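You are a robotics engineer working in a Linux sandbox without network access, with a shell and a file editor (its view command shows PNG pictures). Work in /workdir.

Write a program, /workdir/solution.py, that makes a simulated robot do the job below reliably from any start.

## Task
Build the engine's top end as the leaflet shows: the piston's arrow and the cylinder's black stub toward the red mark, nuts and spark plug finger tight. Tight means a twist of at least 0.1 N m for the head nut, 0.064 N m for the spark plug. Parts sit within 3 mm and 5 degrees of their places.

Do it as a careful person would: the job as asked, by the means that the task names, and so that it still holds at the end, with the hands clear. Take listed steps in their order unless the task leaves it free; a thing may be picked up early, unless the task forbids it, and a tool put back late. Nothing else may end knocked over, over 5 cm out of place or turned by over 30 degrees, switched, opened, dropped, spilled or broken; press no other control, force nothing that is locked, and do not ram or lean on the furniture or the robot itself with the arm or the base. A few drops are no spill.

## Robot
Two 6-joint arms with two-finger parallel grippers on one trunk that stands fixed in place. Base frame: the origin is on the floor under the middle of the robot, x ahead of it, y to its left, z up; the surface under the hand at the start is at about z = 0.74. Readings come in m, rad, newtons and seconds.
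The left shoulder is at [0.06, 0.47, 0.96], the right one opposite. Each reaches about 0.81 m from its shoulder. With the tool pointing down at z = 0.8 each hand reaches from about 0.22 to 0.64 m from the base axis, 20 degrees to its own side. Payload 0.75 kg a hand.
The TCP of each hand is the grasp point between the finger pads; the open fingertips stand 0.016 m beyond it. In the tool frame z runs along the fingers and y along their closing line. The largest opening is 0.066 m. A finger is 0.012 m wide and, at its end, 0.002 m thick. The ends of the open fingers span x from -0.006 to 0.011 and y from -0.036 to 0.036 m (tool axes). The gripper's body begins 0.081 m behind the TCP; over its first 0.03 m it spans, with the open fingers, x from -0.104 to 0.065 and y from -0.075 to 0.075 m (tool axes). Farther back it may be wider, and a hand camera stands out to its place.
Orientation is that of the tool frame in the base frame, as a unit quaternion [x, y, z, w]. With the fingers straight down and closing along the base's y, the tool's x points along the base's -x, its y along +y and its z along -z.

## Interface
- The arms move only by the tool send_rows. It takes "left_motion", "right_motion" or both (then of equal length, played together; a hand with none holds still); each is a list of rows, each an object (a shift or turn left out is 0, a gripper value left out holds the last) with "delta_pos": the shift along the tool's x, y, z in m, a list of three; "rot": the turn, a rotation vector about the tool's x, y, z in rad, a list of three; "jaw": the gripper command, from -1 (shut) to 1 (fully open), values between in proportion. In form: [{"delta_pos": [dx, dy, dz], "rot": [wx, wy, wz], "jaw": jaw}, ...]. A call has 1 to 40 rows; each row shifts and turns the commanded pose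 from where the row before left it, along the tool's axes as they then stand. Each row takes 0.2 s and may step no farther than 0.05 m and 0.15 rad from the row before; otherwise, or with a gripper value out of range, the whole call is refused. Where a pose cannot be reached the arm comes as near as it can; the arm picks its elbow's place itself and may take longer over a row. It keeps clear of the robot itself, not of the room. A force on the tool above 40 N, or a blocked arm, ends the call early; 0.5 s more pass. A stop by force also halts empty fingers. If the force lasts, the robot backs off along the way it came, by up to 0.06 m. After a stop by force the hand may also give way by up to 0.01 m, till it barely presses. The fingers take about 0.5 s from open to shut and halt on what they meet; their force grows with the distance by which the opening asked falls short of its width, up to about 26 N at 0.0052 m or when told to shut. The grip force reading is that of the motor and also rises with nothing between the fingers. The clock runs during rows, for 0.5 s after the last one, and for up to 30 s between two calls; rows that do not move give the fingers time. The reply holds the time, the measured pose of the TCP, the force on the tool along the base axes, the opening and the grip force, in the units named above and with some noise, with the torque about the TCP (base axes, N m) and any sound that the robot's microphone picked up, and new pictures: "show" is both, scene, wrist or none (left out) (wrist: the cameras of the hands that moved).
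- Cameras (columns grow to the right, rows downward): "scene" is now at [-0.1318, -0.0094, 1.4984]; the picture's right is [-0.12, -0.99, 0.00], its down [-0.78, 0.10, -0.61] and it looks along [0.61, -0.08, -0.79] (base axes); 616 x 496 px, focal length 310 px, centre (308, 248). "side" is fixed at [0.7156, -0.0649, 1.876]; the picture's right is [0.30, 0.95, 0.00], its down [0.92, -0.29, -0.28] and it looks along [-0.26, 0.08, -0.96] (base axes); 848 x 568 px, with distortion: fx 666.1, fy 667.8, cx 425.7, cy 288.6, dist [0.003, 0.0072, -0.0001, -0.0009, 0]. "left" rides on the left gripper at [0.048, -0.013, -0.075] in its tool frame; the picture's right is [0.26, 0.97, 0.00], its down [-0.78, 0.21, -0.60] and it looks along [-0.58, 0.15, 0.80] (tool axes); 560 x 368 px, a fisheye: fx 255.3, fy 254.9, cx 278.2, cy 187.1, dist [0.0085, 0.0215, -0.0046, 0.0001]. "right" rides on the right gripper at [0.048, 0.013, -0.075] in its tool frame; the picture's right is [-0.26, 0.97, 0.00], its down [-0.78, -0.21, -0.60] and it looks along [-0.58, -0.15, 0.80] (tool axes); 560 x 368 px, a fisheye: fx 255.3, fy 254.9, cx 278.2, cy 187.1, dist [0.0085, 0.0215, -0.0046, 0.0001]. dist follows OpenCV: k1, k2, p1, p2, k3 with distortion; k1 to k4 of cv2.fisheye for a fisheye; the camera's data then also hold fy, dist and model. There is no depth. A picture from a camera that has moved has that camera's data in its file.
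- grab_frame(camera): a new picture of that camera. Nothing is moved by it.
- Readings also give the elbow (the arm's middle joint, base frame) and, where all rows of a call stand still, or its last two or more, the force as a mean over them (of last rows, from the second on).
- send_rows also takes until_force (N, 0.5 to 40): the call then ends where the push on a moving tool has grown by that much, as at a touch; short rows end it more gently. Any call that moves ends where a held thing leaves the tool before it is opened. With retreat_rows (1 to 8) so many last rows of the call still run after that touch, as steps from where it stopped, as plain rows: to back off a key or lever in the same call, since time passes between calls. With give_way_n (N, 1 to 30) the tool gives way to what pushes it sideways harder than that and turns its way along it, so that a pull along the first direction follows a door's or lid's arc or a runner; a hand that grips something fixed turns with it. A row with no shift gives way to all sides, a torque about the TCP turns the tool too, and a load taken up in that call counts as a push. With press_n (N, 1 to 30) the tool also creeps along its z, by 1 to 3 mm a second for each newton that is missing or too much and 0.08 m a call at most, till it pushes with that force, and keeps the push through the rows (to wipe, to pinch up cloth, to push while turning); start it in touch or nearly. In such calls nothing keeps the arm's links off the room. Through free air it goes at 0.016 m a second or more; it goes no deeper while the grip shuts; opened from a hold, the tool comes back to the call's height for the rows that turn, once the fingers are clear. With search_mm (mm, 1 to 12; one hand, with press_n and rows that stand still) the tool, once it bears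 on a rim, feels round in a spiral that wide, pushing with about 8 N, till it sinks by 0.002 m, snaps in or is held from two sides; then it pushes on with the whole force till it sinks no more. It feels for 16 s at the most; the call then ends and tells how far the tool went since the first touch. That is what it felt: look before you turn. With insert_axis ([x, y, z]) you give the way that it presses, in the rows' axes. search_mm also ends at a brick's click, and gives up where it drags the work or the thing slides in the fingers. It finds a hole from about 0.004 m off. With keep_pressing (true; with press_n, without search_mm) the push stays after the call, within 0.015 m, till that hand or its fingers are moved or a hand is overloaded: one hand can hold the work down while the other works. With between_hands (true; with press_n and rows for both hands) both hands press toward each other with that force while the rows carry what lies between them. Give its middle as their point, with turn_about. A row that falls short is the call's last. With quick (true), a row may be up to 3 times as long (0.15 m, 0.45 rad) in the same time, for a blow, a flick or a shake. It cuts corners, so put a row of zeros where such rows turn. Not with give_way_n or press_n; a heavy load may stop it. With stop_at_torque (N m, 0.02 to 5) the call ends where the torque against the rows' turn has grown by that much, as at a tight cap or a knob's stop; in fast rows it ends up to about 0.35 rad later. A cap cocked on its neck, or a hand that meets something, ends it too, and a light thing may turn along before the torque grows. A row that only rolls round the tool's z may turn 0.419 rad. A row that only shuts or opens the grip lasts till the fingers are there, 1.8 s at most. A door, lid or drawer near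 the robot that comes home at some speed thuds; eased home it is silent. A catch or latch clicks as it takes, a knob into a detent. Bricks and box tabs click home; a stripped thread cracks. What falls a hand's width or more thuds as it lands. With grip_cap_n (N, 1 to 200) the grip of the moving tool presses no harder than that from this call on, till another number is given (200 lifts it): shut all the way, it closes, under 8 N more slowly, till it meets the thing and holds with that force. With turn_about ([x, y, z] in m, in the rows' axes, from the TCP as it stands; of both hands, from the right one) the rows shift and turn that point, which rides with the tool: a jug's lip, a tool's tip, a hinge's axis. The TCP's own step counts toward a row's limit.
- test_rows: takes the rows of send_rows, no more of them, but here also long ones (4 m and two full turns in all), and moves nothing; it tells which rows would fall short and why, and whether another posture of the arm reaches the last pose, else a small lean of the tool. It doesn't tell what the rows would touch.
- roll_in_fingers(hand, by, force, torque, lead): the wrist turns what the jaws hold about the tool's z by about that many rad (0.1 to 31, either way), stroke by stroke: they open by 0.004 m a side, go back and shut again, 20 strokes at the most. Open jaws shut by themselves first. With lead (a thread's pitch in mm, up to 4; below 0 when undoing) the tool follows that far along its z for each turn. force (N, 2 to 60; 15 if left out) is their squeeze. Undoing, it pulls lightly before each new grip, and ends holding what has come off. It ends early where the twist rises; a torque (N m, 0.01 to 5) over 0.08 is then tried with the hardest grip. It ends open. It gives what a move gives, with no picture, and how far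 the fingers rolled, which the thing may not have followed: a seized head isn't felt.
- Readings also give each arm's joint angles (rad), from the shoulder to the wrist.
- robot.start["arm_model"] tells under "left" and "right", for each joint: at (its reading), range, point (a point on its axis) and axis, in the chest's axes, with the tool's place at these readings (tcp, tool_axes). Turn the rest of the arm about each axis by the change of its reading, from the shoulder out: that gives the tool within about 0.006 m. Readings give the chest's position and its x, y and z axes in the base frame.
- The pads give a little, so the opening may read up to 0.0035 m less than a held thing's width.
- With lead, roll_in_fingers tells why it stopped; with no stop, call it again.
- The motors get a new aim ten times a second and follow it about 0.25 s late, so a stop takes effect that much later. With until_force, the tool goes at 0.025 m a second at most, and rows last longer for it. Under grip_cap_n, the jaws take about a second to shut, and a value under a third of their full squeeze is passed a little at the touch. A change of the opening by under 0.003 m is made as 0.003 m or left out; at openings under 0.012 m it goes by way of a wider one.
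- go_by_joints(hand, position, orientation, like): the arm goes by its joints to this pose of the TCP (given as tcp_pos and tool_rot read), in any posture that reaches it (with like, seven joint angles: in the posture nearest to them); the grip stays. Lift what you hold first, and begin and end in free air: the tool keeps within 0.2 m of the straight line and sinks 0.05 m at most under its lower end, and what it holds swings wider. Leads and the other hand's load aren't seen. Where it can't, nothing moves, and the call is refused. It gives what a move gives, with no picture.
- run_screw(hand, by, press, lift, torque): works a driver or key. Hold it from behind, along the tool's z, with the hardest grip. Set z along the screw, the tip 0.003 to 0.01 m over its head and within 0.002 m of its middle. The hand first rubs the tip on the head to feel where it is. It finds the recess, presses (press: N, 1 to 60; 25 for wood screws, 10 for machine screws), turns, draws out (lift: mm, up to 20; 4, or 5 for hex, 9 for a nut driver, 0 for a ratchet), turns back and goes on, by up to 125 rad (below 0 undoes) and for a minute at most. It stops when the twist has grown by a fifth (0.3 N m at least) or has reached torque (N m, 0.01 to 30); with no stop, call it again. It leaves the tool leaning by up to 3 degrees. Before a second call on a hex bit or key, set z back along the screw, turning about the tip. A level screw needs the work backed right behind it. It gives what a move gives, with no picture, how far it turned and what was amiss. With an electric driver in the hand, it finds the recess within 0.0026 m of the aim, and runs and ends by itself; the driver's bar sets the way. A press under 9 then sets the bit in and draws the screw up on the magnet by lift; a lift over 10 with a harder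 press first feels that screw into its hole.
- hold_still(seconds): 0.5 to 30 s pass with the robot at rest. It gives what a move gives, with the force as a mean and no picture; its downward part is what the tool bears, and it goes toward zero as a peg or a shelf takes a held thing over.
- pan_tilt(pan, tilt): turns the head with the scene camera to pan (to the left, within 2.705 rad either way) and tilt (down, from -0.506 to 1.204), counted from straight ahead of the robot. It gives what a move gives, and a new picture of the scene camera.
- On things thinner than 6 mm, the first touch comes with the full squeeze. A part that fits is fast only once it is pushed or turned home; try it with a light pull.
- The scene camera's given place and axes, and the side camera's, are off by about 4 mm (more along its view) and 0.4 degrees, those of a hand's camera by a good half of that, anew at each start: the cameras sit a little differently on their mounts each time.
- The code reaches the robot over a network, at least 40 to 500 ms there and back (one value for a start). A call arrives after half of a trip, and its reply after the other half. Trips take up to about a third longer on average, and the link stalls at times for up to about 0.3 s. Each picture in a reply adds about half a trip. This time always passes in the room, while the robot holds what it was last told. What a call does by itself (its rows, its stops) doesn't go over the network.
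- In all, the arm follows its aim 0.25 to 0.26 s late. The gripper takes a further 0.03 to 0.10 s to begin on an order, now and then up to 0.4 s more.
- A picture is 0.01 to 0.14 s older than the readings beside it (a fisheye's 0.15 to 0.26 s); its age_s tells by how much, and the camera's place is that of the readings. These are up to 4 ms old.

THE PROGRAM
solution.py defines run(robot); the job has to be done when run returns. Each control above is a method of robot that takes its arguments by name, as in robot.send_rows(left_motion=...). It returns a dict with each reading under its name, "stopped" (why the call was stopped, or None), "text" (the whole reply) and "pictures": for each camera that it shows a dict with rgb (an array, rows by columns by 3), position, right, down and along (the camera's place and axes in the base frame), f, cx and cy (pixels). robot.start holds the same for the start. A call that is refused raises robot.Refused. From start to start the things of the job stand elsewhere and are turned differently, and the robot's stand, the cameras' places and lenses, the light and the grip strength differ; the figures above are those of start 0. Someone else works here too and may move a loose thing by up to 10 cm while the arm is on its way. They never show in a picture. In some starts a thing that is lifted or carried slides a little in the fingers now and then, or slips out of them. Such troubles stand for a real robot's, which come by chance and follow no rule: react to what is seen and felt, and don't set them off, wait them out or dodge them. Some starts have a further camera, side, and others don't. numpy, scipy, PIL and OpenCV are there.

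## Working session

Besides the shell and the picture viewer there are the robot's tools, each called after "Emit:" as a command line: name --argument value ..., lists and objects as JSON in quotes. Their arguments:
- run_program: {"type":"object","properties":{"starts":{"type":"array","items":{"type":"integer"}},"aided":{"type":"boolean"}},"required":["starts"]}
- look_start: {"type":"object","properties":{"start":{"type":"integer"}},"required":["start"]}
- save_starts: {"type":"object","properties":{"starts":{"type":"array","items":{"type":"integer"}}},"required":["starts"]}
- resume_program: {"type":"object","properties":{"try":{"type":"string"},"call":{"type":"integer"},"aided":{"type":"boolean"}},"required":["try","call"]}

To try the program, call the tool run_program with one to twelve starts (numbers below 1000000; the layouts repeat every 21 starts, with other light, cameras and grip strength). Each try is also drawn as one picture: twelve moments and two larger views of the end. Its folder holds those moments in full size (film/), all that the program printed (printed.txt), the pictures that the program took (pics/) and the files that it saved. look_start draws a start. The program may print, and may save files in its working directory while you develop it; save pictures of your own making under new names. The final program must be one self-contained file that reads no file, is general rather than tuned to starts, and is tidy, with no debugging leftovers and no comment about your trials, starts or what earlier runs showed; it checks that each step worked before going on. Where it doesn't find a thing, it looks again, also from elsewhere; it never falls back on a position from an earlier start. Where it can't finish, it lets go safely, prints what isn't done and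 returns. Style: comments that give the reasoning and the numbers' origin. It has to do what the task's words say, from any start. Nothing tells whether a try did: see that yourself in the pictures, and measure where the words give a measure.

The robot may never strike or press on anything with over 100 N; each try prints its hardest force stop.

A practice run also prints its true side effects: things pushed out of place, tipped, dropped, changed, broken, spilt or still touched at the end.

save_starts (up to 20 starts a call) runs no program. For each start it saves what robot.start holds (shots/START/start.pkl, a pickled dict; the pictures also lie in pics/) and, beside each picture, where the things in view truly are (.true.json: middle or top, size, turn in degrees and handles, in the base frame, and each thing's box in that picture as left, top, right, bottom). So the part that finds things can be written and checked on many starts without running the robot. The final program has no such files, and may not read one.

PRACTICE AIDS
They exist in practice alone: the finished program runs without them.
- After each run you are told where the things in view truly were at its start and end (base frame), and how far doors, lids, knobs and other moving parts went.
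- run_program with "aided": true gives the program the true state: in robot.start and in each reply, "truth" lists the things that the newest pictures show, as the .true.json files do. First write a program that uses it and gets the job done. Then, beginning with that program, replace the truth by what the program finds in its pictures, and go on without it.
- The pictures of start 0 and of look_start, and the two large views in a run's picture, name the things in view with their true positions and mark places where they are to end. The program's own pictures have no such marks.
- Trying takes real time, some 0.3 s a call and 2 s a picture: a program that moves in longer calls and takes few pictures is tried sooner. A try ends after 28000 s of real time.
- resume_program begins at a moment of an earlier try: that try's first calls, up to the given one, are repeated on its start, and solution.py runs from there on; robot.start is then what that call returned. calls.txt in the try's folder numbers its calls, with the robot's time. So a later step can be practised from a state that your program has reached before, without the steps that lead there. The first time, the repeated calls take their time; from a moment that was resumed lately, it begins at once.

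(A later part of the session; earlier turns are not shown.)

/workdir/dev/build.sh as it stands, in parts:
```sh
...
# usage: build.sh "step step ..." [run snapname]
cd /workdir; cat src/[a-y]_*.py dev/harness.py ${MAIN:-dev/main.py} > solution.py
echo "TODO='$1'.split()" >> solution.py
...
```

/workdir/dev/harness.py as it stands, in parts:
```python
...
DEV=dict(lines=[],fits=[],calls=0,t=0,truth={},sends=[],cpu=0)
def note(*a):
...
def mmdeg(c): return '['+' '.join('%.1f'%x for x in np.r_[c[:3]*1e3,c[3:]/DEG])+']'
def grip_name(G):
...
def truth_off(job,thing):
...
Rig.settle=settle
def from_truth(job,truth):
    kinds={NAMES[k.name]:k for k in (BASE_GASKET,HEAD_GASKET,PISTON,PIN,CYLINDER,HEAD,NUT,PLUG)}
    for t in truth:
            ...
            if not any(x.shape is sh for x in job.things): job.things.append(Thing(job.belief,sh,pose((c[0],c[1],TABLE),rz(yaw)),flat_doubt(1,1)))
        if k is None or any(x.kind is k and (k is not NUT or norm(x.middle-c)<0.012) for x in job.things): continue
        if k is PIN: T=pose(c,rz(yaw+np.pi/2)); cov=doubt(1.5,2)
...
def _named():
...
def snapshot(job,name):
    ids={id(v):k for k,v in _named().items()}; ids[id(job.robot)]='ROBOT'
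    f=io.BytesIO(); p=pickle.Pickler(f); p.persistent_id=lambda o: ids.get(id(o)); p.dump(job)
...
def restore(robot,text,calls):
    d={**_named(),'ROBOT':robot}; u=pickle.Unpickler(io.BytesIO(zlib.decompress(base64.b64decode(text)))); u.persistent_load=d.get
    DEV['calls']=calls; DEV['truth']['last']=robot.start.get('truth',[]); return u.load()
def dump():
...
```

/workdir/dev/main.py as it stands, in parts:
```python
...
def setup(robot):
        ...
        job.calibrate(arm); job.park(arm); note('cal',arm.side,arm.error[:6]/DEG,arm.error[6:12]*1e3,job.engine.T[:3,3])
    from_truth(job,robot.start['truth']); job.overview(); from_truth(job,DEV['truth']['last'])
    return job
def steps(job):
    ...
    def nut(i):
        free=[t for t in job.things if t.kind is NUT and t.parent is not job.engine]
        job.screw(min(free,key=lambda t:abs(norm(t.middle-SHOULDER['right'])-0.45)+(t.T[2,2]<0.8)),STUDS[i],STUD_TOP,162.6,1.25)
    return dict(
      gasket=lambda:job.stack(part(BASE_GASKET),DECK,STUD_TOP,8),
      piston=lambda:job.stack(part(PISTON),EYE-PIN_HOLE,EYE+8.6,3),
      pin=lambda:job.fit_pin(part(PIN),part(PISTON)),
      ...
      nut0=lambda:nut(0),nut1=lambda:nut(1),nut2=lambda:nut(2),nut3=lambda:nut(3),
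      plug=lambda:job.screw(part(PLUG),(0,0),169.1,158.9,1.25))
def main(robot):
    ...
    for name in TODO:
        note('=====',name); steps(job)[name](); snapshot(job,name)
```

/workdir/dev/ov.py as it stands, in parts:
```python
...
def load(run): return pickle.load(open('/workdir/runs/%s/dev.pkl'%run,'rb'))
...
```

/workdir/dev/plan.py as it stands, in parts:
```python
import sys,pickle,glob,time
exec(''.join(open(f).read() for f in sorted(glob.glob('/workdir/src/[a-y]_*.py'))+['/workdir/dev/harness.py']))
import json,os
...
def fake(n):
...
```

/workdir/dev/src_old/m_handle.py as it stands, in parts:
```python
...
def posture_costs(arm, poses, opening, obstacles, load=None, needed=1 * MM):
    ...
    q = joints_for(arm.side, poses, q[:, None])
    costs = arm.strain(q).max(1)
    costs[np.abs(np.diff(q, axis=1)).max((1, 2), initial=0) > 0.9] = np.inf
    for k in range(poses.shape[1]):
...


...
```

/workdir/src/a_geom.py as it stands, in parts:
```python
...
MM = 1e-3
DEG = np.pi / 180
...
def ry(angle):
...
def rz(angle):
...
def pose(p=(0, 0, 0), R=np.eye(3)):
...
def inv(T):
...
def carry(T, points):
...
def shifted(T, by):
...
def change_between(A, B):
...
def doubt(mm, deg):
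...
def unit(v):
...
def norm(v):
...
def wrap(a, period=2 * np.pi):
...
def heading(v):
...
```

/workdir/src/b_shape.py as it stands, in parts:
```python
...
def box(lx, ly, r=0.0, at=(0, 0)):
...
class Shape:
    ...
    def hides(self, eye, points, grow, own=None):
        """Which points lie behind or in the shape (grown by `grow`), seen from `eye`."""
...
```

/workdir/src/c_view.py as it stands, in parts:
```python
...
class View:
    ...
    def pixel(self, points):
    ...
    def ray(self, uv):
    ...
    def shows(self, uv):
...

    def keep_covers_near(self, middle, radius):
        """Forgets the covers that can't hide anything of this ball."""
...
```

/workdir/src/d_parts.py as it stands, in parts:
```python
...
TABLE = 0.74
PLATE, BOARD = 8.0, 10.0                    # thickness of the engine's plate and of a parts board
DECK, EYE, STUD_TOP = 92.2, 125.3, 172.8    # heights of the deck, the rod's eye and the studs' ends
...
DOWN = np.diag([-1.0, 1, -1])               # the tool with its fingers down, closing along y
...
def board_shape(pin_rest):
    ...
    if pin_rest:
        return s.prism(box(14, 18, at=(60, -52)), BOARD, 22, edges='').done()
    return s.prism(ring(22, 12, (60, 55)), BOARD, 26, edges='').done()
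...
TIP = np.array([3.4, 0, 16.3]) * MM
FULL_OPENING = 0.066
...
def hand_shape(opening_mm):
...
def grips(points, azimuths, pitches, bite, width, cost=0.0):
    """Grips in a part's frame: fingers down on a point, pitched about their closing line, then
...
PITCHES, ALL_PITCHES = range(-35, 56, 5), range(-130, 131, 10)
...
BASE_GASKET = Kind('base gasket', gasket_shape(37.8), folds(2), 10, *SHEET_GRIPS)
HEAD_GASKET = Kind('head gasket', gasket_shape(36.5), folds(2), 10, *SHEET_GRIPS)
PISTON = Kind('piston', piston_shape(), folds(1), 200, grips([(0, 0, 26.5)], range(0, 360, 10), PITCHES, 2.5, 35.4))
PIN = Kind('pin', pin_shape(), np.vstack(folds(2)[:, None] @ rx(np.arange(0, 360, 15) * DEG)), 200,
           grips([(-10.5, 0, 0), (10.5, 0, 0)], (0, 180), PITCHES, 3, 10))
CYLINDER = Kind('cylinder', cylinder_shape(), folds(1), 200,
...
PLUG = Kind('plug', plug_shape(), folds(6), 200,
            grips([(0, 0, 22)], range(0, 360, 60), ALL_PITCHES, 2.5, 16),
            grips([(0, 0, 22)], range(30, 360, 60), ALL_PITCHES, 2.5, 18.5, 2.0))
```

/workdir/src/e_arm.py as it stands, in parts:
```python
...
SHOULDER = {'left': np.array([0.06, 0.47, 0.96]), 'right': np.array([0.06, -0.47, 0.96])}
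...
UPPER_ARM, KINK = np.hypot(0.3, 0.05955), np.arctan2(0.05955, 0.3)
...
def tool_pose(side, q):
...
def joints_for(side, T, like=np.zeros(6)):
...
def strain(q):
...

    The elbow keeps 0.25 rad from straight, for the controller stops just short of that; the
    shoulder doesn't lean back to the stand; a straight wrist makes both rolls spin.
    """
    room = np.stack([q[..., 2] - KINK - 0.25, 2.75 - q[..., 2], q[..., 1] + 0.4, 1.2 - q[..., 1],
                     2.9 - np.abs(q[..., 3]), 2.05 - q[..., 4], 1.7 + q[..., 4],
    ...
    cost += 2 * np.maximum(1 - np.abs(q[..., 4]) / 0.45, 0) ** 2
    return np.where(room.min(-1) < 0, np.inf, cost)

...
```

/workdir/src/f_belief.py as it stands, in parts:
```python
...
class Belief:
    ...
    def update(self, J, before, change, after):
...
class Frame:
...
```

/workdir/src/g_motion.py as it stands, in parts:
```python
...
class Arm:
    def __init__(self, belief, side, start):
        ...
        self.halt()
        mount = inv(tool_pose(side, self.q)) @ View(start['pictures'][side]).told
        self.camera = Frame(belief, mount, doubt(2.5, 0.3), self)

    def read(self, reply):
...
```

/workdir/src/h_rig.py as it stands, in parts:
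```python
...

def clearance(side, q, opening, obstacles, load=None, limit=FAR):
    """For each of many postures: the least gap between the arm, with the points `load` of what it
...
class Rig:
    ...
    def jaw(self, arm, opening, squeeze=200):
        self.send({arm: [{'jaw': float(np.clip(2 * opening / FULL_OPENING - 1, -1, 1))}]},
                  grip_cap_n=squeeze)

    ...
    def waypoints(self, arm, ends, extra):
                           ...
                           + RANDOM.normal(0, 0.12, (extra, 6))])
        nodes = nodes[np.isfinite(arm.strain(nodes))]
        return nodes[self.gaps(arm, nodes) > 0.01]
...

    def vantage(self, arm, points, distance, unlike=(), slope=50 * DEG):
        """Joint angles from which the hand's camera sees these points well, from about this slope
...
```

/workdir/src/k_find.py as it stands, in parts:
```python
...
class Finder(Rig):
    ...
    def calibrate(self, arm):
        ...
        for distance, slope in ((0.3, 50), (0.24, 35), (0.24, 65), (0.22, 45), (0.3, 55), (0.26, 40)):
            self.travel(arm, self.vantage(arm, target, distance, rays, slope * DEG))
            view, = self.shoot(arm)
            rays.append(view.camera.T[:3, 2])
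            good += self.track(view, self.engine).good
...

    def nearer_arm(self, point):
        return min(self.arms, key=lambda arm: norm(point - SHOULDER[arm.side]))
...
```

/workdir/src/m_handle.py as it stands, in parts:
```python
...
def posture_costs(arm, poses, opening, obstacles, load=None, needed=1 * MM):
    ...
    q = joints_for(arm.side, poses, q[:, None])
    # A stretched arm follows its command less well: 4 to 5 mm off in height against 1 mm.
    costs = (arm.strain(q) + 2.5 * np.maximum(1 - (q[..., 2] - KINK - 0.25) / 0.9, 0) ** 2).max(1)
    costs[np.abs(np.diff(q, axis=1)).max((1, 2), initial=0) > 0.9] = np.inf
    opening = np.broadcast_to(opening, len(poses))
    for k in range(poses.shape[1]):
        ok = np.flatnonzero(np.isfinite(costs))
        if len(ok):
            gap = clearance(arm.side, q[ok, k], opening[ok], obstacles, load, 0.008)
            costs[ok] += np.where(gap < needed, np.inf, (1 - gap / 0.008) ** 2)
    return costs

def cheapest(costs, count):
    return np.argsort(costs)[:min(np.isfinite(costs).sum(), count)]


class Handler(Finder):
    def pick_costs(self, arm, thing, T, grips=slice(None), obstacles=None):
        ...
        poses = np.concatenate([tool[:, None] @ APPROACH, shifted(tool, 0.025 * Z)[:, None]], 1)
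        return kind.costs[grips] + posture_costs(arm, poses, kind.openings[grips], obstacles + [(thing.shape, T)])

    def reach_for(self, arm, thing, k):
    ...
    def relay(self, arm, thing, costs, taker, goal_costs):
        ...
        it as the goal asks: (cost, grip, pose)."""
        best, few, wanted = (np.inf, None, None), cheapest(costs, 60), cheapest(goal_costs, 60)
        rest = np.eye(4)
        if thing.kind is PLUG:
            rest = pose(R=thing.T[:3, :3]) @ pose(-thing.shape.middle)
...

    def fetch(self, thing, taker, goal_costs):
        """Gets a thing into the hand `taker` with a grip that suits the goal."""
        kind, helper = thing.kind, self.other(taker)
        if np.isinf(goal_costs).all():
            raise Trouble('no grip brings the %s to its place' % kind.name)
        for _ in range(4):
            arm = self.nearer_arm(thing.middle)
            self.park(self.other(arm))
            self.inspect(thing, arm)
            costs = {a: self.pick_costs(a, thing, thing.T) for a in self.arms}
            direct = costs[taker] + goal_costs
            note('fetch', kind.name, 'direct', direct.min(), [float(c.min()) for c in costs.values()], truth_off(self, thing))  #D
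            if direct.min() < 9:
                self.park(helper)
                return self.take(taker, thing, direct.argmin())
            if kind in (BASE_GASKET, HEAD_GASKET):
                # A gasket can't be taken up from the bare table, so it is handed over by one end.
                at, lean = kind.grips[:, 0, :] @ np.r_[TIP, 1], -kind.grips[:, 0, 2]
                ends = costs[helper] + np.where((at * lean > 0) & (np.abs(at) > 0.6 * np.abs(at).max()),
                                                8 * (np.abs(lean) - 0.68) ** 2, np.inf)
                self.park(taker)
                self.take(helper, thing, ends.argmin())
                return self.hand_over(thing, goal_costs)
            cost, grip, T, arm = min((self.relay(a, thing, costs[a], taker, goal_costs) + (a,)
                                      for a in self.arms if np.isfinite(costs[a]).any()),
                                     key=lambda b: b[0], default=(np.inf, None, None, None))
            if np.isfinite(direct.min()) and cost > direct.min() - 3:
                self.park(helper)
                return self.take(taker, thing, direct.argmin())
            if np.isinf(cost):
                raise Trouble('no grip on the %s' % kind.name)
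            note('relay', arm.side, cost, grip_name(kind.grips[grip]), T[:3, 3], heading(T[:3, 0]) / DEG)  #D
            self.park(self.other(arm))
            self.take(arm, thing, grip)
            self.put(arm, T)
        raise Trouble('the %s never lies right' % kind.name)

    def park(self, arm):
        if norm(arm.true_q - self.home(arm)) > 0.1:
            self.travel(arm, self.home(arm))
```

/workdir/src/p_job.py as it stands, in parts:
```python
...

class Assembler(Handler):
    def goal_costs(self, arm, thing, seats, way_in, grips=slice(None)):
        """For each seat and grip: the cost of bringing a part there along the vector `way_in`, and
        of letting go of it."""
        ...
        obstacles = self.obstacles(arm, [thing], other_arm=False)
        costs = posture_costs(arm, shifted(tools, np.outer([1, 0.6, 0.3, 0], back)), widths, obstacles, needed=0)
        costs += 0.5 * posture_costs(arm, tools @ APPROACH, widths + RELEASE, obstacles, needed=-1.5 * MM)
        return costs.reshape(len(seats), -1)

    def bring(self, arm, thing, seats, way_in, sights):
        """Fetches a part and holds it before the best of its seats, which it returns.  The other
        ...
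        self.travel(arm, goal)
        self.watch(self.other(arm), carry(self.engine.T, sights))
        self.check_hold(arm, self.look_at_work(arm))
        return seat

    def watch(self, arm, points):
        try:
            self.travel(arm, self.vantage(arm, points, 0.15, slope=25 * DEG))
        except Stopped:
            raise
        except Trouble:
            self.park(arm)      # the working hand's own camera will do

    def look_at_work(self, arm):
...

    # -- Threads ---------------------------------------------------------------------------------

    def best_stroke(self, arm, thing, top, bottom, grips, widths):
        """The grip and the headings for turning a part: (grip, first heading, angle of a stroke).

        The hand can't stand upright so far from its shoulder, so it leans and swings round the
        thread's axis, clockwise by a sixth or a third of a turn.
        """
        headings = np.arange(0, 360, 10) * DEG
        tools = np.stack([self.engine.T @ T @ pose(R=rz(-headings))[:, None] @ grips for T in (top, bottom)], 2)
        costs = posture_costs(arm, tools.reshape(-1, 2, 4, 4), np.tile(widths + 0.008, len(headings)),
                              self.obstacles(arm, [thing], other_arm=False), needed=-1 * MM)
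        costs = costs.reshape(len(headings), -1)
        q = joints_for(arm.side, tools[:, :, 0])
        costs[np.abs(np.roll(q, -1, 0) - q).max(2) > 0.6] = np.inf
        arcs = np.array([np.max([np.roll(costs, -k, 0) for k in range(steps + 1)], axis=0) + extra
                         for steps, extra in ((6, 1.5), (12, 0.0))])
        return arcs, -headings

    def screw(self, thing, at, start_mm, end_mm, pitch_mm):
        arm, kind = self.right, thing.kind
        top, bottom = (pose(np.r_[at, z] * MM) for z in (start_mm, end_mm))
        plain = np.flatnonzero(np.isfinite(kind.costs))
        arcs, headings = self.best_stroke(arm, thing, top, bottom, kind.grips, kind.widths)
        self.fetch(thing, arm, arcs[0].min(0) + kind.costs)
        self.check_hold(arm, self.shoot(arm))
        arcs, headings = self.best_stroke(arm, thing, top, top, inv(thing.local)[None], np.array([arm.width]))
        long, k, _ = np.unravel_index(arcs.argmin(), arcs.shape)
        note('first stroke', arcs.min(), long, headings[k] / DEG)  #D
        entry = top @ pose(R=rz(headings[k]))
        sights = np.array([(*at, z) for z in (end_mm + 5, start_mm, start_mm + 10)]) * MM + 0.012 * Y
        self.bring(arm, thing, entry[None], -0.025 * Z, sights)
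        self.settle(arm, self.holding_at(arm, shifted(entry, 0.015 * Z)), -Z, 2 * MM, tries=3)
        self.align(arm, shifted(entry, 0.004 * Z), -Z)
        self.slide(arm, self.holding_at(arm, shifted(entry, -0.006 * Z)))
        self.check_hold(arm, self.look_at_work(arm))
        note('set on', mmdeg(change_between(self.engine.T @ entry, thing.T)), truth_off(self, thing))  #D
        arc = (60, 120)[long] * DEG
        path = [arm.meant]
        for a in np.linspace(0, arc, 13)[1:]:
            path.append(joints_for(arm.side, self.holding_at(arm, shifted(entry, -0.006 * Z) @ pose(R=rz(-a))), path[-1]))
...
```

View /workdir/view/a.png

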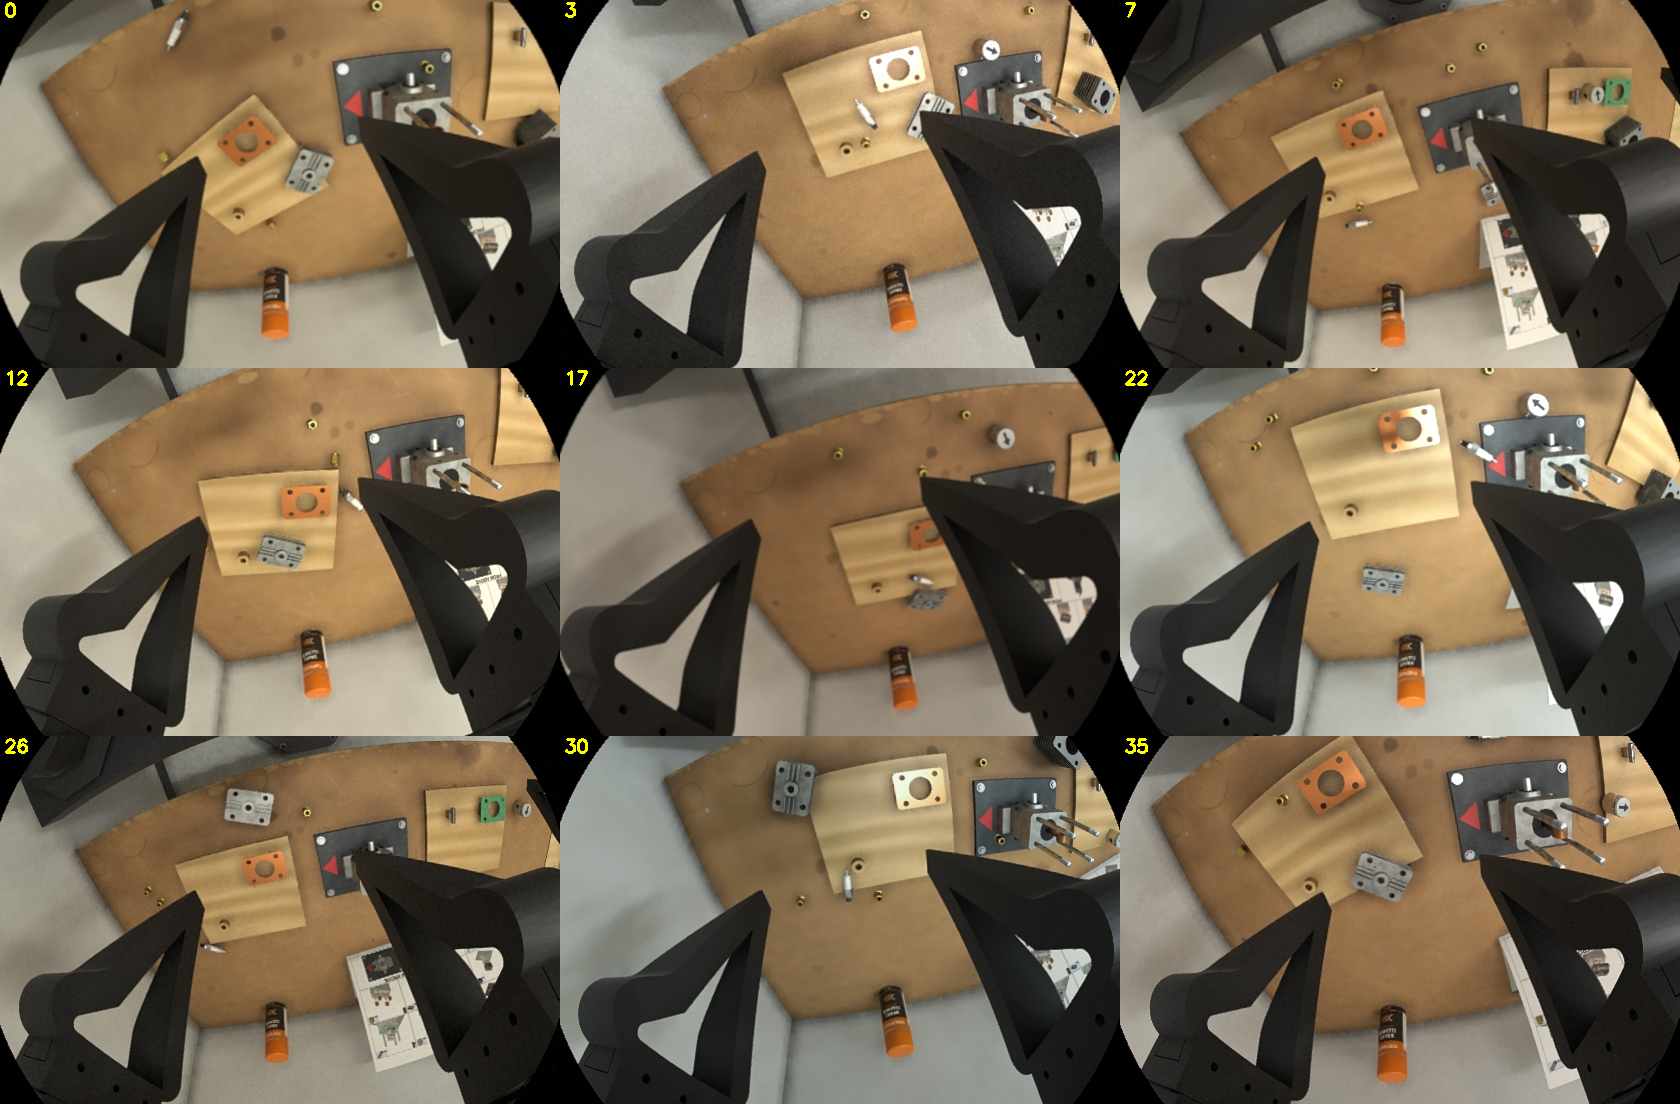

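```bash
cd /workdir; python - <<'EOF'
def sub(f,a,b,n=1):
    s=open(f).read(); assert s.count(a)>=1,(f,a); open(f,'w').write(s.replace(a,b) if n==0 else s.replace(a,b,n))
# strain
sub('src/e_arm.py','''    The elbow keeps 0.25 rad from straight, for the controller stops just short of that; the
    shoulder doesn't lean back to the stand; a straight wrist makes both rolls spin.
''','''    The elbow keeps 0.25 rad from straight, for the controller stops just short of that; the
    shoulder doesn't lean back to the stand; a straight wrist makes both rolls spin.  A stretched
    arm follows its command badly, and its friction reads as a large force.
''')
sub('src/e_arm.py','''    return np.where(room.min(-1) < 0''','''    cost += 3 * np.maximum(1 - room[..., 0] / 0.8, 0) ** 2
    return np.where(room.min(-1) < 0''')
sub('src/m_handle.py','''    # A stretched arm follows its command less well: 4 to 5 mm off in height against 1 mm.
    costs = (arm.strain(q) + 2.5 * np.maximum(1 - (q[..., 2] - KINK - 0.25) / 0.9, 0) ** 2).max(1)
''','''    costs = arm.strain(q).max(1)
''')
sub('src/m_handle.py','''    opening = np.broadcast_to(opening, len(poses))
''','''    opening = np.broadcast_to(opening, len(poses))
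    needed = np.broadcast_to(needed, poses.shape[1])
''')
sub('src/m_handle.py','''np.where(gap < needed, np.inf, (1 - gap / 0.008) ** 2)''','''np.where(gap < needed[k], np.inf, (1 - gap / 0.008) ** 2)''')
sub('src/m_handle.py','''    needed = np.broadcast_to(needed, poses.shape[1])
''','')
sub('src/m_handle.py','needed[k]','needed')
sub('src/m_handle.py','''        return kind.costs[grips] + posture_costs(arm, poses, kind.openings[grips], obstacles + [(thing.shape, T)])
''','''        costs = posture_costs(arm, poses, kind.openings[grips], obstacles + [(thing.shape, T)])
        ok = np.isfinite(costs)
        costs[ok] += 0.5 * posture_costs(arm, poses[ok, :1], kind.widths[grips][ok], obstacles)
        return costs + kind.costs[grips]
''')
sub('src/h_rig.py','nodes = nodes[np.isfinite(arm.strain(nodes))]','nodes = nodes[arm.strain(nodes) < 3]')
sub('src/d_parts.py','box(14, 18, at=(60, -52)), BOARD, 22,','box(16, 18.5, at=(60, -52)), BOARD, 23.5,')
sub('src/d_parts.py','grips([(0, 0, 26.5)], range(0, 360, 10), PITCHES, 2.5, 35.4))','\n              grips([(0, 0, 28.5)], range(0, 360, 10), range(-20, 66, 5), 2.5, 35.4))')
sub('src/d_parts.py','200, \n','200,\n')
sub('src/d_parts.py','grips([(-10.5, 0, 0), (10.5, 0, 0)], (0, 180), PITCHES, 3, 10))','grips([(-11, 0, 0), (11, 0, 0)], (0, 180), range(-35, 66, 5), 2.5, 10))')

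s=open('src/h_rig.py').read()
a=s.index('    def vantage(')
s=s[:a]+'''    def vantage(self, arm, points, distance, slope, unlike=(), avoid=()):
        """The cost and the joint angles of the best look at these points with the hand's camera:
        from about this slope, not along the rays `unlike`, and clear of the bodies `avoid` too."""
        middle, mount = points.mean(0), arm.camera.local
        radial = heading(middle - SHOULDER[arm.side])
        R = np.array([rz(radial + a * DEG) @ ry(-p * DEG) @ DOWN
                      for a in range(-135, 136, 15) for p in range(-30, 61, 10)])
        reach = np.repeat([1.0, 1.25, 1.6], len(R))
        R = np.tile(R, (3, 1, 1))
        rays = R @ unit(TIP - 0.004 * X - mount[:3, 3])         # between the fingertips
        eyes = middle - rays * distance * reach[:, None]
        q = joints_for(arm.side, pose(eyes - R @ mount[:3, 3], R))
        cost = arm.strain(q) + 3 * (reach - 1) + 2 * (np.arcsin(-rays[:, 2]) - slope) ** 2
        cost += 0.15 * np.linalg.norm(q - arm.true_q, axis=1)
        for direction in unlike:
            cost += 16 * np.maximum(rays @ direction - 0.5, 0) ** 2
        order = cheapest(cost, 500)
        order = order[self.gaps(arm, q[order]) > 0.018]
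        order = order[clearance(arm.side, q[order], arm.opening, avoid) > 0.025][:50]
        if not len(order):
            return np.inf, None
        blocking = [(shape, inv(T)) for shape, T in self.obstacles(arm) + list(avoid)[:1]]
        for k in order:
            hidden = np.any([shape.hides(carry(back, eyes[k]), carry(back, points), -0.5 * MM)
                             for shape, back in blocking], axis=0)
            cost[k] += 6 * hidden.mean()
        best = order[np.argmin(cost[order])]
        return cost[best], q[best]
'''
s=s.replace('''def clearance(side''','''def cheapest(costs, count):
    return np.argsort(costs)[:min(np.isfinite(costs).sum(), count)]


def clearance(side''',1)
open('src/h_rig.py','w').write(s)
sub('src/m_handle.py','''def cheapest(costs, count):
    return np.argsort(costs)[:min(np.isfinite(costs).sum(), count)]


''','')
sub('src/k_find.py','''            self.travel(arm, self.vantage(arm, target, distance, rays, slope * DEG))
            view, = self.shoot(arm)
''','''            cost, q = self.vantage(arm, target, distance, slope * DEG, rays)
            if np.isinf(cost):
                continue
            self.travel(arm, q)
            view, = self.shoot(arm)
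''')
s=open('src/k_find.py').read()
a=s.index('    def nearer_arm(')
s=s[:a]+'''    def park(self, arm):
        if norm(arm.true_q - self.home(arm)) > 0.1:
            self.travel(arm, self.home(arm))

    def cover(self, arm, q, cells, blocking=()):
        """How well, from 0 to 1, the hand's camera sees each cell of the table from each posture."""
        cameras = tool_pose(arm.side, q) @ arm.camera.local
        local = carry(inv(cameras), cells)
        distance = np.linalg.norm(local, axis=2)
        # Up to 0.3 m a nut is 14 pixels wide; under 40 degrees things hide each other.
        quality = np.clip((0.42 - distance) / 0.12, 0, 1) * arm.lens.shows(arm.lens.pixel(local))
        quality *= cameras[:, None, 2, 3] - TABLE > np.sin(40 * DEG) * distance
        for shape, T in blocking:
            for row, camera in zip(quality, cameras):
                row[shape.hides(carry(inv(T), camera[:3, 3]), carry(inv(T), cells), 0.004)] = 0
        return quality

    def sweep(self, cells, wanted):
        """Yields pictures of the table, each from where most of what is still wanted is in sight."""
        outlooks = {}
        for arm in self.arms:
            if arm.held is None:
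                places = [np.array([x, y, TABLE + 0.2]) for x in np.arange(0.22, 0.66, 0.07)
                          for y in np.arange(-0.54, 0.5, 0.08)]
                q = joints_for(arm.side, np.array([
                    pose(p, rz(heading(p - SHOULDER[arm.side]) + a * DEG) @ ry(-pitch * DEG) @ DOWN)
                    for p in places for a in (-50, 0, 50) for pitch in (-10, 15)]))
                q = q[arm.strain(q) < 1.5]
                q = q[clearance(arm.side, q, FULL_OPENING, self.obstacles(arm, other_arm=False)) > 0.025]
                outlooks[arm] = q, self.cover(arm, q, cells)
        last = None
        while True:
            options = []
            for arm, (q, quality) in outlooks.items():
                few = np.argsort(-quality @ wanted)[:12]
                seen = self.cover(arm, q[few], cells, [(t.shape, t.T) for t in self.things if t.shape.high[2] > 0.03])
                gains = seen @ wanted * (1 if arm is last else 0.6)
                options += [(gain, arm, k, row) for gain, k, row in zip(gains, few, seen)]
            _, last, k, seen = max(options, key=lambda option: option[0])
            self.park(self.other(last))
            if last.opening < FULL_OPENING - 0.004:
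                self.jaw(last, FULL_OPENING)
            self.travel(last, outlooks[last][0][k])
            wanted *= 1 - 0.85 * seen
            outlooks[last][1][k] *= 0.3
            yield self.shoot(last)[0]

    def inspect(self, thing):
        """Two close looks from different sides, by the hand that gets the better look."""
        points, distance = carry(thing.T, thing.kind.skin), 0.115 + thing.shape.radius
        arm = min(self.arms, key=lambda a: self.vantage(a, points, distance, 55 * DEG)[0]
                  + 4 * norm(thing.middle - SHOULDER[a.side]))
        self.park(self.other(arm))
        if arm.opening < 0.04:
            self.jaw(arm, FULL_OPENING)
        rays, good = [], 0
        for slope in (55, 40, 65, 45):
            cost, q = self.vantage(arm, carry(thing.T, thing.kind.skin), distance, slope * DEG, rays)
            if good == 2 or np.isinf(cost):
                break
            self.travel(arm, q)
            view, = self.shoot(arm)
            rays.append(unit(thing.middle - view.camera.T[:3, 3]))
            good += self.track(view, thing).good
        if not good:
            raise Trouble("the %s isn't where it was" % thing.kind.name)
'''
open('src/k_find.py','w').write(s)
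sub('src/g_motion.py','''        mount = inv(tool_pose(side, self.q)) @ View(start['pictures'][side]).told
        self.camera = Frame(belief, mount, doubt(2.5, 0.3), self)
''','''        self.lens = View(start['pictures'][side])
        mount = inv(tool_pose(side, self.q)) @ self.lens.told
        self.camera = Frame(belief, mount, doubt(2.5, 0.3), self)
        self.lens.blank(self.lens.covered([(hand_shape(66), inv(mount))], 0.004))
''')
sub('src/c_view.py','''    def keep_covers_near(''','''    def covered(self, covers, grow):
        """The pixels that show any of these shapes, worked out for every fourth one."""
        v, u = np.mgrid[1.5:self.height:4, 1.5:self.width:4]
        far, mask = self.ray(np.c_[u.ravel(), v.ravel()]) * 2.0, np.zeros(u.size, bool)
        for shape, T in covers:
            near = far @ unit(carry(T, shape.middle)) > 2.0 * np.cos(
                np.arcsin(min((shape.radius + grow) / norm(carry(T, shape.middle)), 1)) * 1.05)
            near |= norm(carry(T, shape.middle)) < shape.radius + grow
            mask[near] |= shape.hides(inv(T)[:3, 3], carry(inv(T), far[near]), grow)
        return cv2.resize(mask.reshape(u.shape).astype(np.uint8), (self.width, self.height),
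                          interpolation=cv2.INTER_NEAREST) > 0

    def blank(self, mask):
        self.clear[mask] = 0

    def keep_covers_near(''')

s=open('src/m_handle.py').read()
a=s.index('    def fetch(')
s=s[:a]+'''    def fetch(self, thing, taker, goal_costs):
        """Gets a thing into the hand `taker` with a grip that suits the goal."""
        kind, helper = thing.kind, self.other(taker)
        if np.isinf(goal_costs).all():
            raise Trouble('no grip brings the %s to its place' % kind.name)
        enough = goal_costs.min() + 3
        for _ in range(4):
            self.inspect(thing)
            costs = {a: self.pick_costs(a, thing, thing.T) for a in self.arms}
            direct = costs[taker] + goal_costs
            note('fetch', kind.name, 'direct', direct.min(), goal_costs.min(), [float(c.min()) for c in costs.values()], truth_off(self, thing))  #D
            cost = np.inf
            if kind in (BASE_GASKET, HEAD_GASKET):
                if direct.min() > 12 and np.isfinite(costs[helper].min()):
                    # A gasket can't be taken up from the bare table, so it is handed over by one end.
                    at, lean = kind.grips[:, 0, :] @ np.r_[TIP, 1], -kind.grips[:, 0, 2]
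                    ends = costs[helper] + np.where((at * lean > 0) & (np.abs(at) > 0.6 * np.abs(at).max()),
                                                    8 * (np.abs(lean) - 0.68) ** 2, 100)
                    self.park(taker)
                    self.take(helper, thing, ends.argmin())
                    return self.hand_over(thing, goal_costs)
            elif direct.min() > enough:
                cost, grip, T, arm = min((self.relay(a, thing, costs[a], taker, goal_costs) + (a,)
                                          for a in self.arms), key=lambda b: b[0])
            if np.isinf(min(cost, direct.min())):
                raise Trouble('no grip on the %s' % kind.name)
            if direct.min() < cost + 1:
                self.park(helper)
                return self.take(taker, thing, direct.argmin())
            note('relay', arm.side, cost, grip_name(kind.grips[grip]), T[:3, 3], heading(T[:3, 0]) / DEG)  #D
            self.park(self.other(arm))
            self.take(arm, thing, grip)
            self.put(arm, T)
            enough = cost + 3
        raise Trouble('the %s never lies right' % kind.name)
'''
s=s.replace('''        rest = np.eye(4)
        if thing.kind is PLUG:''','''        if not len(few):
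            return best
        rest = np.eye(4)
        if thing.kind is PLUG:''')
s=s.replace("cheapest(costs, 60), cheapest(goal_costs, 60)","cheapest(costs, 100), cheapest(goal_costs, 100)")
open('src/m_handle.py','w').write(s)

s=open('src/p_job.py').read()
s=s.replace('''        costs = posture_costs(arm, shifted(tools, np.outer([1, 0.6, 0.3, 0], back)), widths, obstacles, needed=0)
        costs += 0.5 * posture_costs(arm, tools @ APPROACH, widths + RELEASE, obstacles, needed=-1.5 * MM)
''','''        # The gaps come out too small beside edges, so a grip that is already made gets some grace.
        needed = -2.5 * MM if thing.parent is arm else 0.5 * MM
        costs = posture_costs(arm, shifted(tools, np.outer([1, 0.6, 0.3, 0], back)), widths, obstacles, needed=needed)
        costs += 0.5 * posture_costs(arm, tools @ APPROACH, widths + RELEASE, obstacles, needed=needed - 2 * MM)
''')
s=s.replace('''        self.watch(self.other(arm), carry(self.engine.T, sights))
        self.check_hold(arm, self.look_at_work(arm))
        return seat

    def watch(self, arm, points):
        try:
            self.travel(arm, self.vantage(arm, points, 0.15, slope=25 * DEG))
        except Stopped:
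            raise
        except Trouble:
            self.park(arm)      # the working hand's own camera will do
''','''        tool = self.holding_at(arm, seat)
        way = [shifted(tool, -share * self.engine.T[:3, :3] @ way_in) for share in (0.6, 0)]
        self.watch(arm, sights, way + [tool @ APPROACH[-1]] + [self.holding_at(arm, seat @ T) for T in then])
        self.check_hold(arm, self.look_at_work(arm))
        return seat

    def watch(self, arm, sights, poses):
        """Sets the other hand to look at these points of the engine, out of the way of the poses
        that the working hand is to go through."""
        helper = self.other(arm)
        busy = [body for q in joints_for(arm.side, np.array(poses), arm.true_q) for body in arm.body(q)]
        cost, q = self.vantage(helper, carry(self.engine.T, sights), 0.15, 25 * DEG, avoid=busy)
        if np.isinf(cost):
            return self.park(helper)        # the working hand's own camera will do
        if helper.opening < 0.04:
            self.park(helper)
            self.jaw(helper, FULL_OPENING)
        self.travel(helper, q)
''')
s=s.replace("def bring(self, arm, thing, seats, way_in, sights):","def bring(self, arm, thing, seats, way_in, sights, then=()):")
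a=s.index('    # -- Threads')
s=s[:a]+'''    # -- Threads ---------------------------------------------------------------------------------

    def stroke_costs(self, arm, thing, places, grips, widths):
        """For strokes of a sixth and of a third of a turn, each first heading and each grip: the
        cost of turning a part at these places.

        The hand can't stand upright so far from its shoulder, so it leans and swings round the
        thread's axis.
        """
        tools = np.stack([self.engine.T @ T @ pose(R=rz(HEADINGS))[:, None] @ grips for T in places], 2)
        costs = posture_costs(arm, tools.reshape(-1, len(places), 4, 4), np.tile(widths + SWING_ROOM, len(HEADINGS)),
                              self.obstacles(arm, [thing], other_arm=False), needed=-1 * MM)
        costs = costs.reshape(len(HEADINGS), -1)
        q = joints_for(arm.side, tools[:, :, 0])
        costs[np.abs(np.roll(q, -1, 0) - q).max(2) > 0.6] = np.inf
        return np.array([np.max([np.roll(costs, -k, 0) for k in range(steps + 1)], axis=0) + extra
                         for steps, extra in ((6, 1.5), (12, 0.0))])

    def swing_rows(self, arm, tools, pace):
        path = [arm.meant]
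        for T in tools:
            path.append(joints_for(arm.side, T, path[-1]))
        return arm.rows_along(path[1:], pace)

    def start_thread(self, arm, thing, top):
        """Sets a part on its thread and gives it a first turn; a light pull shows if it has taken."""
        kind = thing.kind
        if arm.held is not thing:
            costs = self.stroke_costs(arm, thing, [top], kind.grips, kind.widths).min((0, 1))
            self.fetch(thing, arm, costs + kind.costs)
        self.check_hold(arm, self.shoot(arm))
        costs = self.stroke_costs(arm, thing, [top], inv(thing.local)[None], np.array([arm.width]))
        long, k, _ = np.unravel_index(costs.argmin(), costs.shape)
        note('first stroke', costs.min(), long, HEADINGS[k] / DEG)  #D
        entry, turns = top @ pose(R=rz(HEADINGS[k])), pose(R=rz(np.linspace(0, -60 * (1 + long), 13) * DEG))
        sights = top[:3, 3] + np.outer([-0.003, 0.003, 0.012], Z) + 0.012 * Y
        self.bring(arm, thing, entry[None], -0.025 * Z, sights, turns[::4])
        self.settle(arm, self.holding_at(arm, shifted(entry, 0.015 * Z)), -Z, 2 * MM, tries=3)
        for a, b in SEARCH:
            target = shifted(entry, np.array([a, b, 0]) * MM)
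            self.align(arm, shifted(target, 0.004 * Z), -Z)
            low = shifted(target, -0.005 * Z)
            self.slide(arm, self.holding_at(arm, low))
            self.check_hold(arm, self.look_at_work(arm))
            note('set on', mmdeg(change_between(self.engine.T @ entry, thing.T)), truth_off(self, thing))  #D
            if self.short_of(thing, entry)[2] < 0.5 * MM:
                self.slide(arm, shifted(arm.T, 0.006 * Z))
                continue
            self.send({arm: self.swing_rows(arm, [self.holding_at(arm, low @ T) for T in turns[1:]], 0.5) + [{}]})
            note('turned', mmdeg(change_between(self.engine.T @ entry, thing.T)), arm.opening)  #D
            self.slide(arm, self.holding_at(arm, shifted(entry, 0.004 * Z) @ turns[-1]))
            self.check_hold(arm, self.look_at_work(arm))
            note('pulled', mmdeg(change_between(self.engine.T @ entry, thing.T)), truth_off(self, thing), arm.opening)  #D
            seen = inv(self.engine.T) @ thing.T
            if seen[2, 3] < top[2, 3] + 0.5 * MM:
                return self.let_go(arm, pose(np.r_[top[:2, 3], seen[2, 3]], rz(heading(seen[:3, 0]))),
                                   doubt(np.array([0.4, 0.4, 1]), np.array([1, 1, 3])), self.engine)
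            self.slide(arm, shifted(arm.T, 0.004 * Z))
            self.send({arm: self.swing_rows(arm, [self.holding_at(arm, shifted(entry, 0.009 * Z) @ T)
                                                  for T in turns[::-1]], 0.5)})
        raise Trouble("the %s's thread doesn't take" % kind.name)

    def run_down(self, arm, thing, seat, height):
        """Turns a part down its thread, stroke by stroke, holding it by its flats at this height."""
        kind, width = thing.kind, thing.kind.widths.min()
        options = np.array([g[0] for g in grips([(0, 0, height)], [0], PITCHES, 2, 0)])
        costs = self.stroke_costs(arm, thing, [pose(thing.local[:3, 3]), seat], options, np.full(len(options), width))
        long, k, g = np.unravel_index(costs.argmin(), costs.shape)
        note('strokes', costs.min(), long, HEADINGS[k] / DEG, grip_name(options[g]))  #D
        if np.isinf(costs.min()):
            raise Trouble('no room to turn the %s' % kind.name)
        first, last = HEADINGS[k], HEADINGS[k] - (1 + long) * 60 * DEG

        def tool(angle, down=0.0):
            return self.engine.T @ pose(np.r_[seat[:2, 3], thing.local[2, 3] - down], rz(angle)) @ options[g]

        def arc(a, b):
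            return np.linspace(a, b, int(abs(a - b) / (8 * DEG)) + 2)[1:]

        start = first + 12 * DEG - (first + 12 * DEG - heading(thing.local[:3, 0])) % (60 * DEG)
        poses = [tool(a) for a in np.linspace(first, last, 5)]
        self.jaw(arm, width + SWING_ROOM)
        if self.gaps(arm, joints_for(arm.side, np.array(poses) @ APPROACH[-1])).min() < 0.015:
            self.park(self.other(arm))
        self.travel(arm, joints_for(arm.side, tool(start) @ APPROACH[-1]))
        self.watch(arm, thing.local[:3, 3] + np.outer([0, 0.006, 0.012], Z) + 0.012 * Y, poses)
        self.settle(arm, tool(start) @ APPROACH[1], tool(start)[:3, 2], 1 * MM)
        for view in self.look_at_work(arm):
            self.track(view, thing)
        self.settle(arm, tool(start), tool(start)[:3, 2], 1 * MM, tries=3)
        shut, ajar = {'jaw': -1.0}, {'jaw': jaw_value(width + SWING_ROOM)}
        for stroke in range(45):
            off = change_between(tool(start), arm.T)  #D
            left = thing.local[2, 3] - seat[2, 3]
            taus = []
            rows = [shut]
            stops = arc(start, last) if left < 1.3 * MM else [last]
            at = start
            for stop in stops:
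                self.send({arm: rows + self.swing_rows(arm, [tool(a, 0.5 * MM) for a in arc(at, stop)], 0.9)}, grip_cap_n=200)
                rows, at = [], stop
                taus.append('%.1f/%.2f' % (arm.opening / MM, arm.torque @ arm.T[:3, 2]))
            end = change_between(tool(last), arm.T)  #D
            thing.local = pose(thing.local[:3, 3] - (start - last) / (2 * np.pi) * PITCH * Z, rz(last))
            thing.local[2, 3] = max(thing.local[2, 3], seat[2, 3] - 0.5 * MM)
            thing.loosen(doubt(np.array([0.02, 0.02, 0.2]), np.array([0.1, 0.1, 5])))
            start = first
            back = [tool(a) for a in arc(last, first)]
            self.send({arm: [ajar] + self.swing_rows(arm, back[:-1], 1.0) + self.swing_rows(arm, back[-1:], 0.4) + [{}]})
            arm.lead += 0.5 * (arm.meant - arm.true_q)
            if stroke % 3 == 0 or left < 1.3 * MM:
                for view in self.look_at_work(arm):
                    self.track(view, thing)
            note('stroke', stroke, 'off', mmdeg(off), ' '.join(taus), 'end', mmdeg(end), 'z', thing.local[2, 3] / MM, 'yaw %.0f' % (wrap(heading(thing.local[:3, 0]) - first, 60 * DEG) / DEG), truth_off(self, thing)[:28])  #D
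            if norm(change_between(tool(first), arm.T)[:3]) > 2 * MM:
                self.slide(arm, tool(first))
            thing.extra = getattr(thing, 'extra', 0) + (left < 1.3 * MM)
            if thing.extra > 5:
                break
        self.slide(arm, arm.T @ APPROACH[-1], pace=2 * GENTLE)

    def screw(self, thing, at, top_mm, seat_mm, height_mm):
        if thing.parent is not self.engine:
            self.start_thread(self.right, thing, pose(np.r_[at, top_mm] * MM))
        self.run_down(self.right, thing, pose(np.r_[at, seat_mm] * MM), height_mm)


class Job(Assembler):
    head_camera = None
'''
s=s.replace('''

class Assembler''','''HEADINGS = -np.arange(0, 360, 10) * DEG     # clockwise, as the threads run
PITCH = 1.25 * MM
SWING_ROOM = 0.009      # the fingers stand so much wider than the flats while they swing back


class Assembler''',1)
open('src/p_job.py','w').write(s)
sub('src/h_rig.py','''        self.send({arm: [{'jaw': float(np.clip(2 * opening / FULL_OPENING - 1, -1, 1))}]},
                  grip_cap_n=squeeze)''','''        self.send({arm: [{'jaw': jaw_value(opening)}]}, grip_cap_n=squeeze)''')
sub('src/h_rig.py','''def cheapest(''','''def jaw_value(opening):
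    return float(np.clip(2 * opening / FULL_OPENING - 1, -1, 1))


def cheapest(''')

s=open('dev/main.py').read()
s=s.replace('''    from_truth(job,robot.start['truth']); job.overview(); from_truth(job,DEV['truth']['last'])
''','''    from_truth(job,robot.start['truth']); job.track(job.overview(),job.engine); from_truth(job,DEV['truth']['last'])
    cells=np.array([(x,y,TABLE+0.01) for x in np.arange(E[0]-0.21,E[0]+0.27,0.02) for y in np.arange(-0.6,0.48,0.02)]); w=np.ones(len(cells))
    for n,view in enumerate(job.sweep(cells,w)):
        job.track(view,job.engine); from_truth(job,DEV['truth']['last']); note('SWEEP',view.pic['name'],w.mean(),(w>0.5).mean())
        if (w>0.5).mean()<0.03 or n>12: break
    for arm in job.arms: job.park(arm)
''')
s=s.replace("STUDS[i],STUD_TOP,162.6,1.25)","STUDS[i],STUD_TOP,162.6,13)").replace("(0,0),169.1,158.9,1.25)","(0,0),169.1,158.9,23)").replace("EYE+8.6,3)","EYE+8.6,4.5)")
s=s.replace('''        note('=====',name); steps(job)[name](); snapshot(job,name)''','''        note('=====',name)
        for again in range(2):
            try: steps(job)[name](); break
            except Trouble as e:
                note('TROUBLE',e)
                if again or "where it was" not in str(e): raise
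                for a in job.arms: job.park(a)
                job.overview(); job.things=[t for t in job.things if t.kind is None or t.parent is not None]; from_truth(job,DEV['truth']['last'],True)
        snapshot(job,name)''')
open('dev/main.py','w').write(s)
sub('dev/harness.py','def from_truth(job,truth):','def from_truth(job,truth,loose=False):')
sub('dev/harness.py',"        if k is None or any(","        if k is None or c[2]>0.81 or any(")
sub('dev/harness.py',"ids[id(job.robot)]='ROBOT'","ids[id(job.robot)]='ROBOT'; ids.update({id(a.lens):'LENS'+a.side for a in job.arms})")
sub('dev/harness.py',"d={**_named(),'ROBOT':robot}; u=","d={**_named(),'ROBOT':robot,'LENSleft':None,'LENSright':None}; u=")
sub('dev/harness.py',"; return u.load()","""; job=u.load()
    pics=robot.send_rows(left_motion=[{}],right_motion=[{}],show='wrist')['pictures']
    for a in job.arms: a.lens=View(pics[a.side]); a.lens.blank(a.lens.covered([(hand_shape(66),inv(a.camera.local))],0.004))
    return job""")
EOF
cat > /tmp/p.py <<'EOF'
exec(open('/workdir/dev/plan.py').read())
import time
job=fake(1); E=job.engine.T[:3,3]
cells=np.array([(x,y,TABLE+0.01) for x in np.arange(E[0]-0.21,E[0]+0.27,0.02) for y in np.arange(-0.6,0.48,0.02)]); w=np.ones(len(cells))
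def travel(arm,q): arm.q=q; arm._pose=None
job.travel=travel; job.shoot=lambda a:[a]; job.jaw=lambda *a:0
t=time.time()
for n,a in enumerate(job.sweep(cells,w)):
    print(a.side,a.T[:3,3],w.mean(),(w>0.5).mean(),time.time()-t)
    if n>11: break
cv2.imwrite('/workdir/view/a.png',(job.right.lens.rgb*(0.4+0.6*job.right.lens.clear[...,None])).astype(np.uint8)[...,::-1])
EOF
python /tmp/p.py
```

```text
right [ 0.5  -0.38  0.94] 0.8482972613459101 0.8362962962962963 0.23873496055603027
right [ 0.36 -0.14  0.94] 0.7368989176339941 0.7096296296296296 0.3780210018157959
right [ 0.57 -0.14  0.94] 0.6531000697086672 0.6103703703703703 0.5174524784088135
left [0.5  0.26 0.94] 0.5244108017441304 0.46814814814814815 0.6550867557525635
left [0.36 0.1  0.94] 0.452852619410884 0.39037037037037037 0.7884671688079834
left [0.57 0.34 0.94] 0.38397358515676344 0.3088888888888889 0.9233920574188232
right [ 0.57 -0.46  0.94] 0.3209479282939409 0.23333333333333334 1.0536482334136963
right [ 0.43 -0.22  0.94] 0.2920237021873353 0.21407407407407408 1.1840846538543701
left [0.5  0.1  0.94] 0.2640310845953759 0.1814814814814815 1.3140592575073242
left [0.43 0.18 0.94] 0.24420941419684208 0.1688888888888889 1.4405848979949951
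left [0.5  0.1  0.94] 0.23487634361234622 0.1622222222222222 1.5715174674987793
left [0.29 0.02 0.94] 0.22738009281955845 0.15407407407407409 1.7016487121582031
right [ 0.5  -0.14  0.94] 0.2189128334518043 0.1511111111111111 1.832515001296997
```

```bash
cd /workdir; cat >> /tmp/p.py <<'EOF'
for row in w.reshape(-1,54)[::-1]: print(''.join('#' if v>0.5 else '+' if v>0.1 else '.' for v in row[::-1]))
EOF
sed -i 's/for pitch in (-10, 15)\]))/for pitch in (-10, 15, 35)]))/; s/q = q\[arm.strain(q) < 1.5\]/q = q[arm.strain(q) < 2.5]/; s/few = np.argsort(-quality @ wanted)\[:12\]/few = np.argsort(-quality @ wanted)[:30]/' src/k_find.py; python - <<'EOF'
s=open('/workdir/src/k_find.py').read()
s=s.replace('''                gains = seen @ wanted''','''                quality[few] = np.minimum(quality[few], seen)
                gains = quality[few] @ wanted''')
open('/workdir/src/k_find.py','w').write(s)
EOF
python /tmp/p.py
```

```text
right [ 0.5  -0.38  0.94] 0.8482972613459101 0.8362962962962963 0.4548375606536865
right [ 0.36 -0.14  0.94] 0.7368989176339941 0.7096296296296296 0.7582159042358398
right [ 0.57 -0.14  0.94] 0.6531000697086672 0.6103703703703703 1.0543348789215088
left [0.5  0.26 0.94] 0.5244108017441304 0.46814814814814815 1.3546440601348877
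left [0.36 0.1  0.94] 0.452852619410884 0.39037037037037037 1.6462156772613525
left [0.57 0.34 0.94] 0.38397358515676344 0.3088888888888889 1.937041997909546
right [ 0.57 -0.46  0.94] 0.3209479282939409 0.23333333333333334 2.2263295650482178
right [ 0.36 -0.3   0.94] 0.28331545315420437 0.2111111111111111 2.515671968460083
right [ 0.57 -0.06  0.94] 0.255850237282188 0.1814814814814815 2.8018088340759277
right [ 0.57 -0.46  0.94] 0.22935056302108525 0.15481481481481482 3.089215040206909
right [ 0.29 -0.54  0.94] 0.21114498655366012 0.13777777777777778 3.379136562347412
left [0.64 0.26 0.94] 0.18280630958714786 0.11333333333333333 3.6674716472625732
left [0.36 0.34 0.94] 0.15640839115961075 0.09703703703703703 3.9629383087158203
++++.++++++++.+######+++++++++++++++++++..++++++##++++
+++...+....++..++++++++++++.......+.++++...+++++#+++++
++.........+.....++++++.............+++++..+...+...+++
+..................+++++...........+++++............++
...................+.................................+
........................+............+...............+
..........+++.............++++........+...+...........
+........++###++.........+++++.........+.+............
+........+#####.........+++..............+............
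#+......+#####.........++++.....++....................
##.......####........##########+++.......+...........+
#.........##.........##########++++......+..........++
+.........++........+##########+++++.....++.........++
+........+++......+++##########+....+....++.........++
+........+++.......++###########+....+....+..........+
........+++.........+###########....++....+...........
........++...+.......##########++..++++...............
............++.......##########+++.+++................
.........................##+....+++...................
+..............++...............++++..................
#+...........++++...............++....................
+...........+++++.....................................
++.........+++++++...................................+
++++.....+++++++++++++++##........................++++
++++..+.#++++++++++#########++.........+##+.....++++++
```

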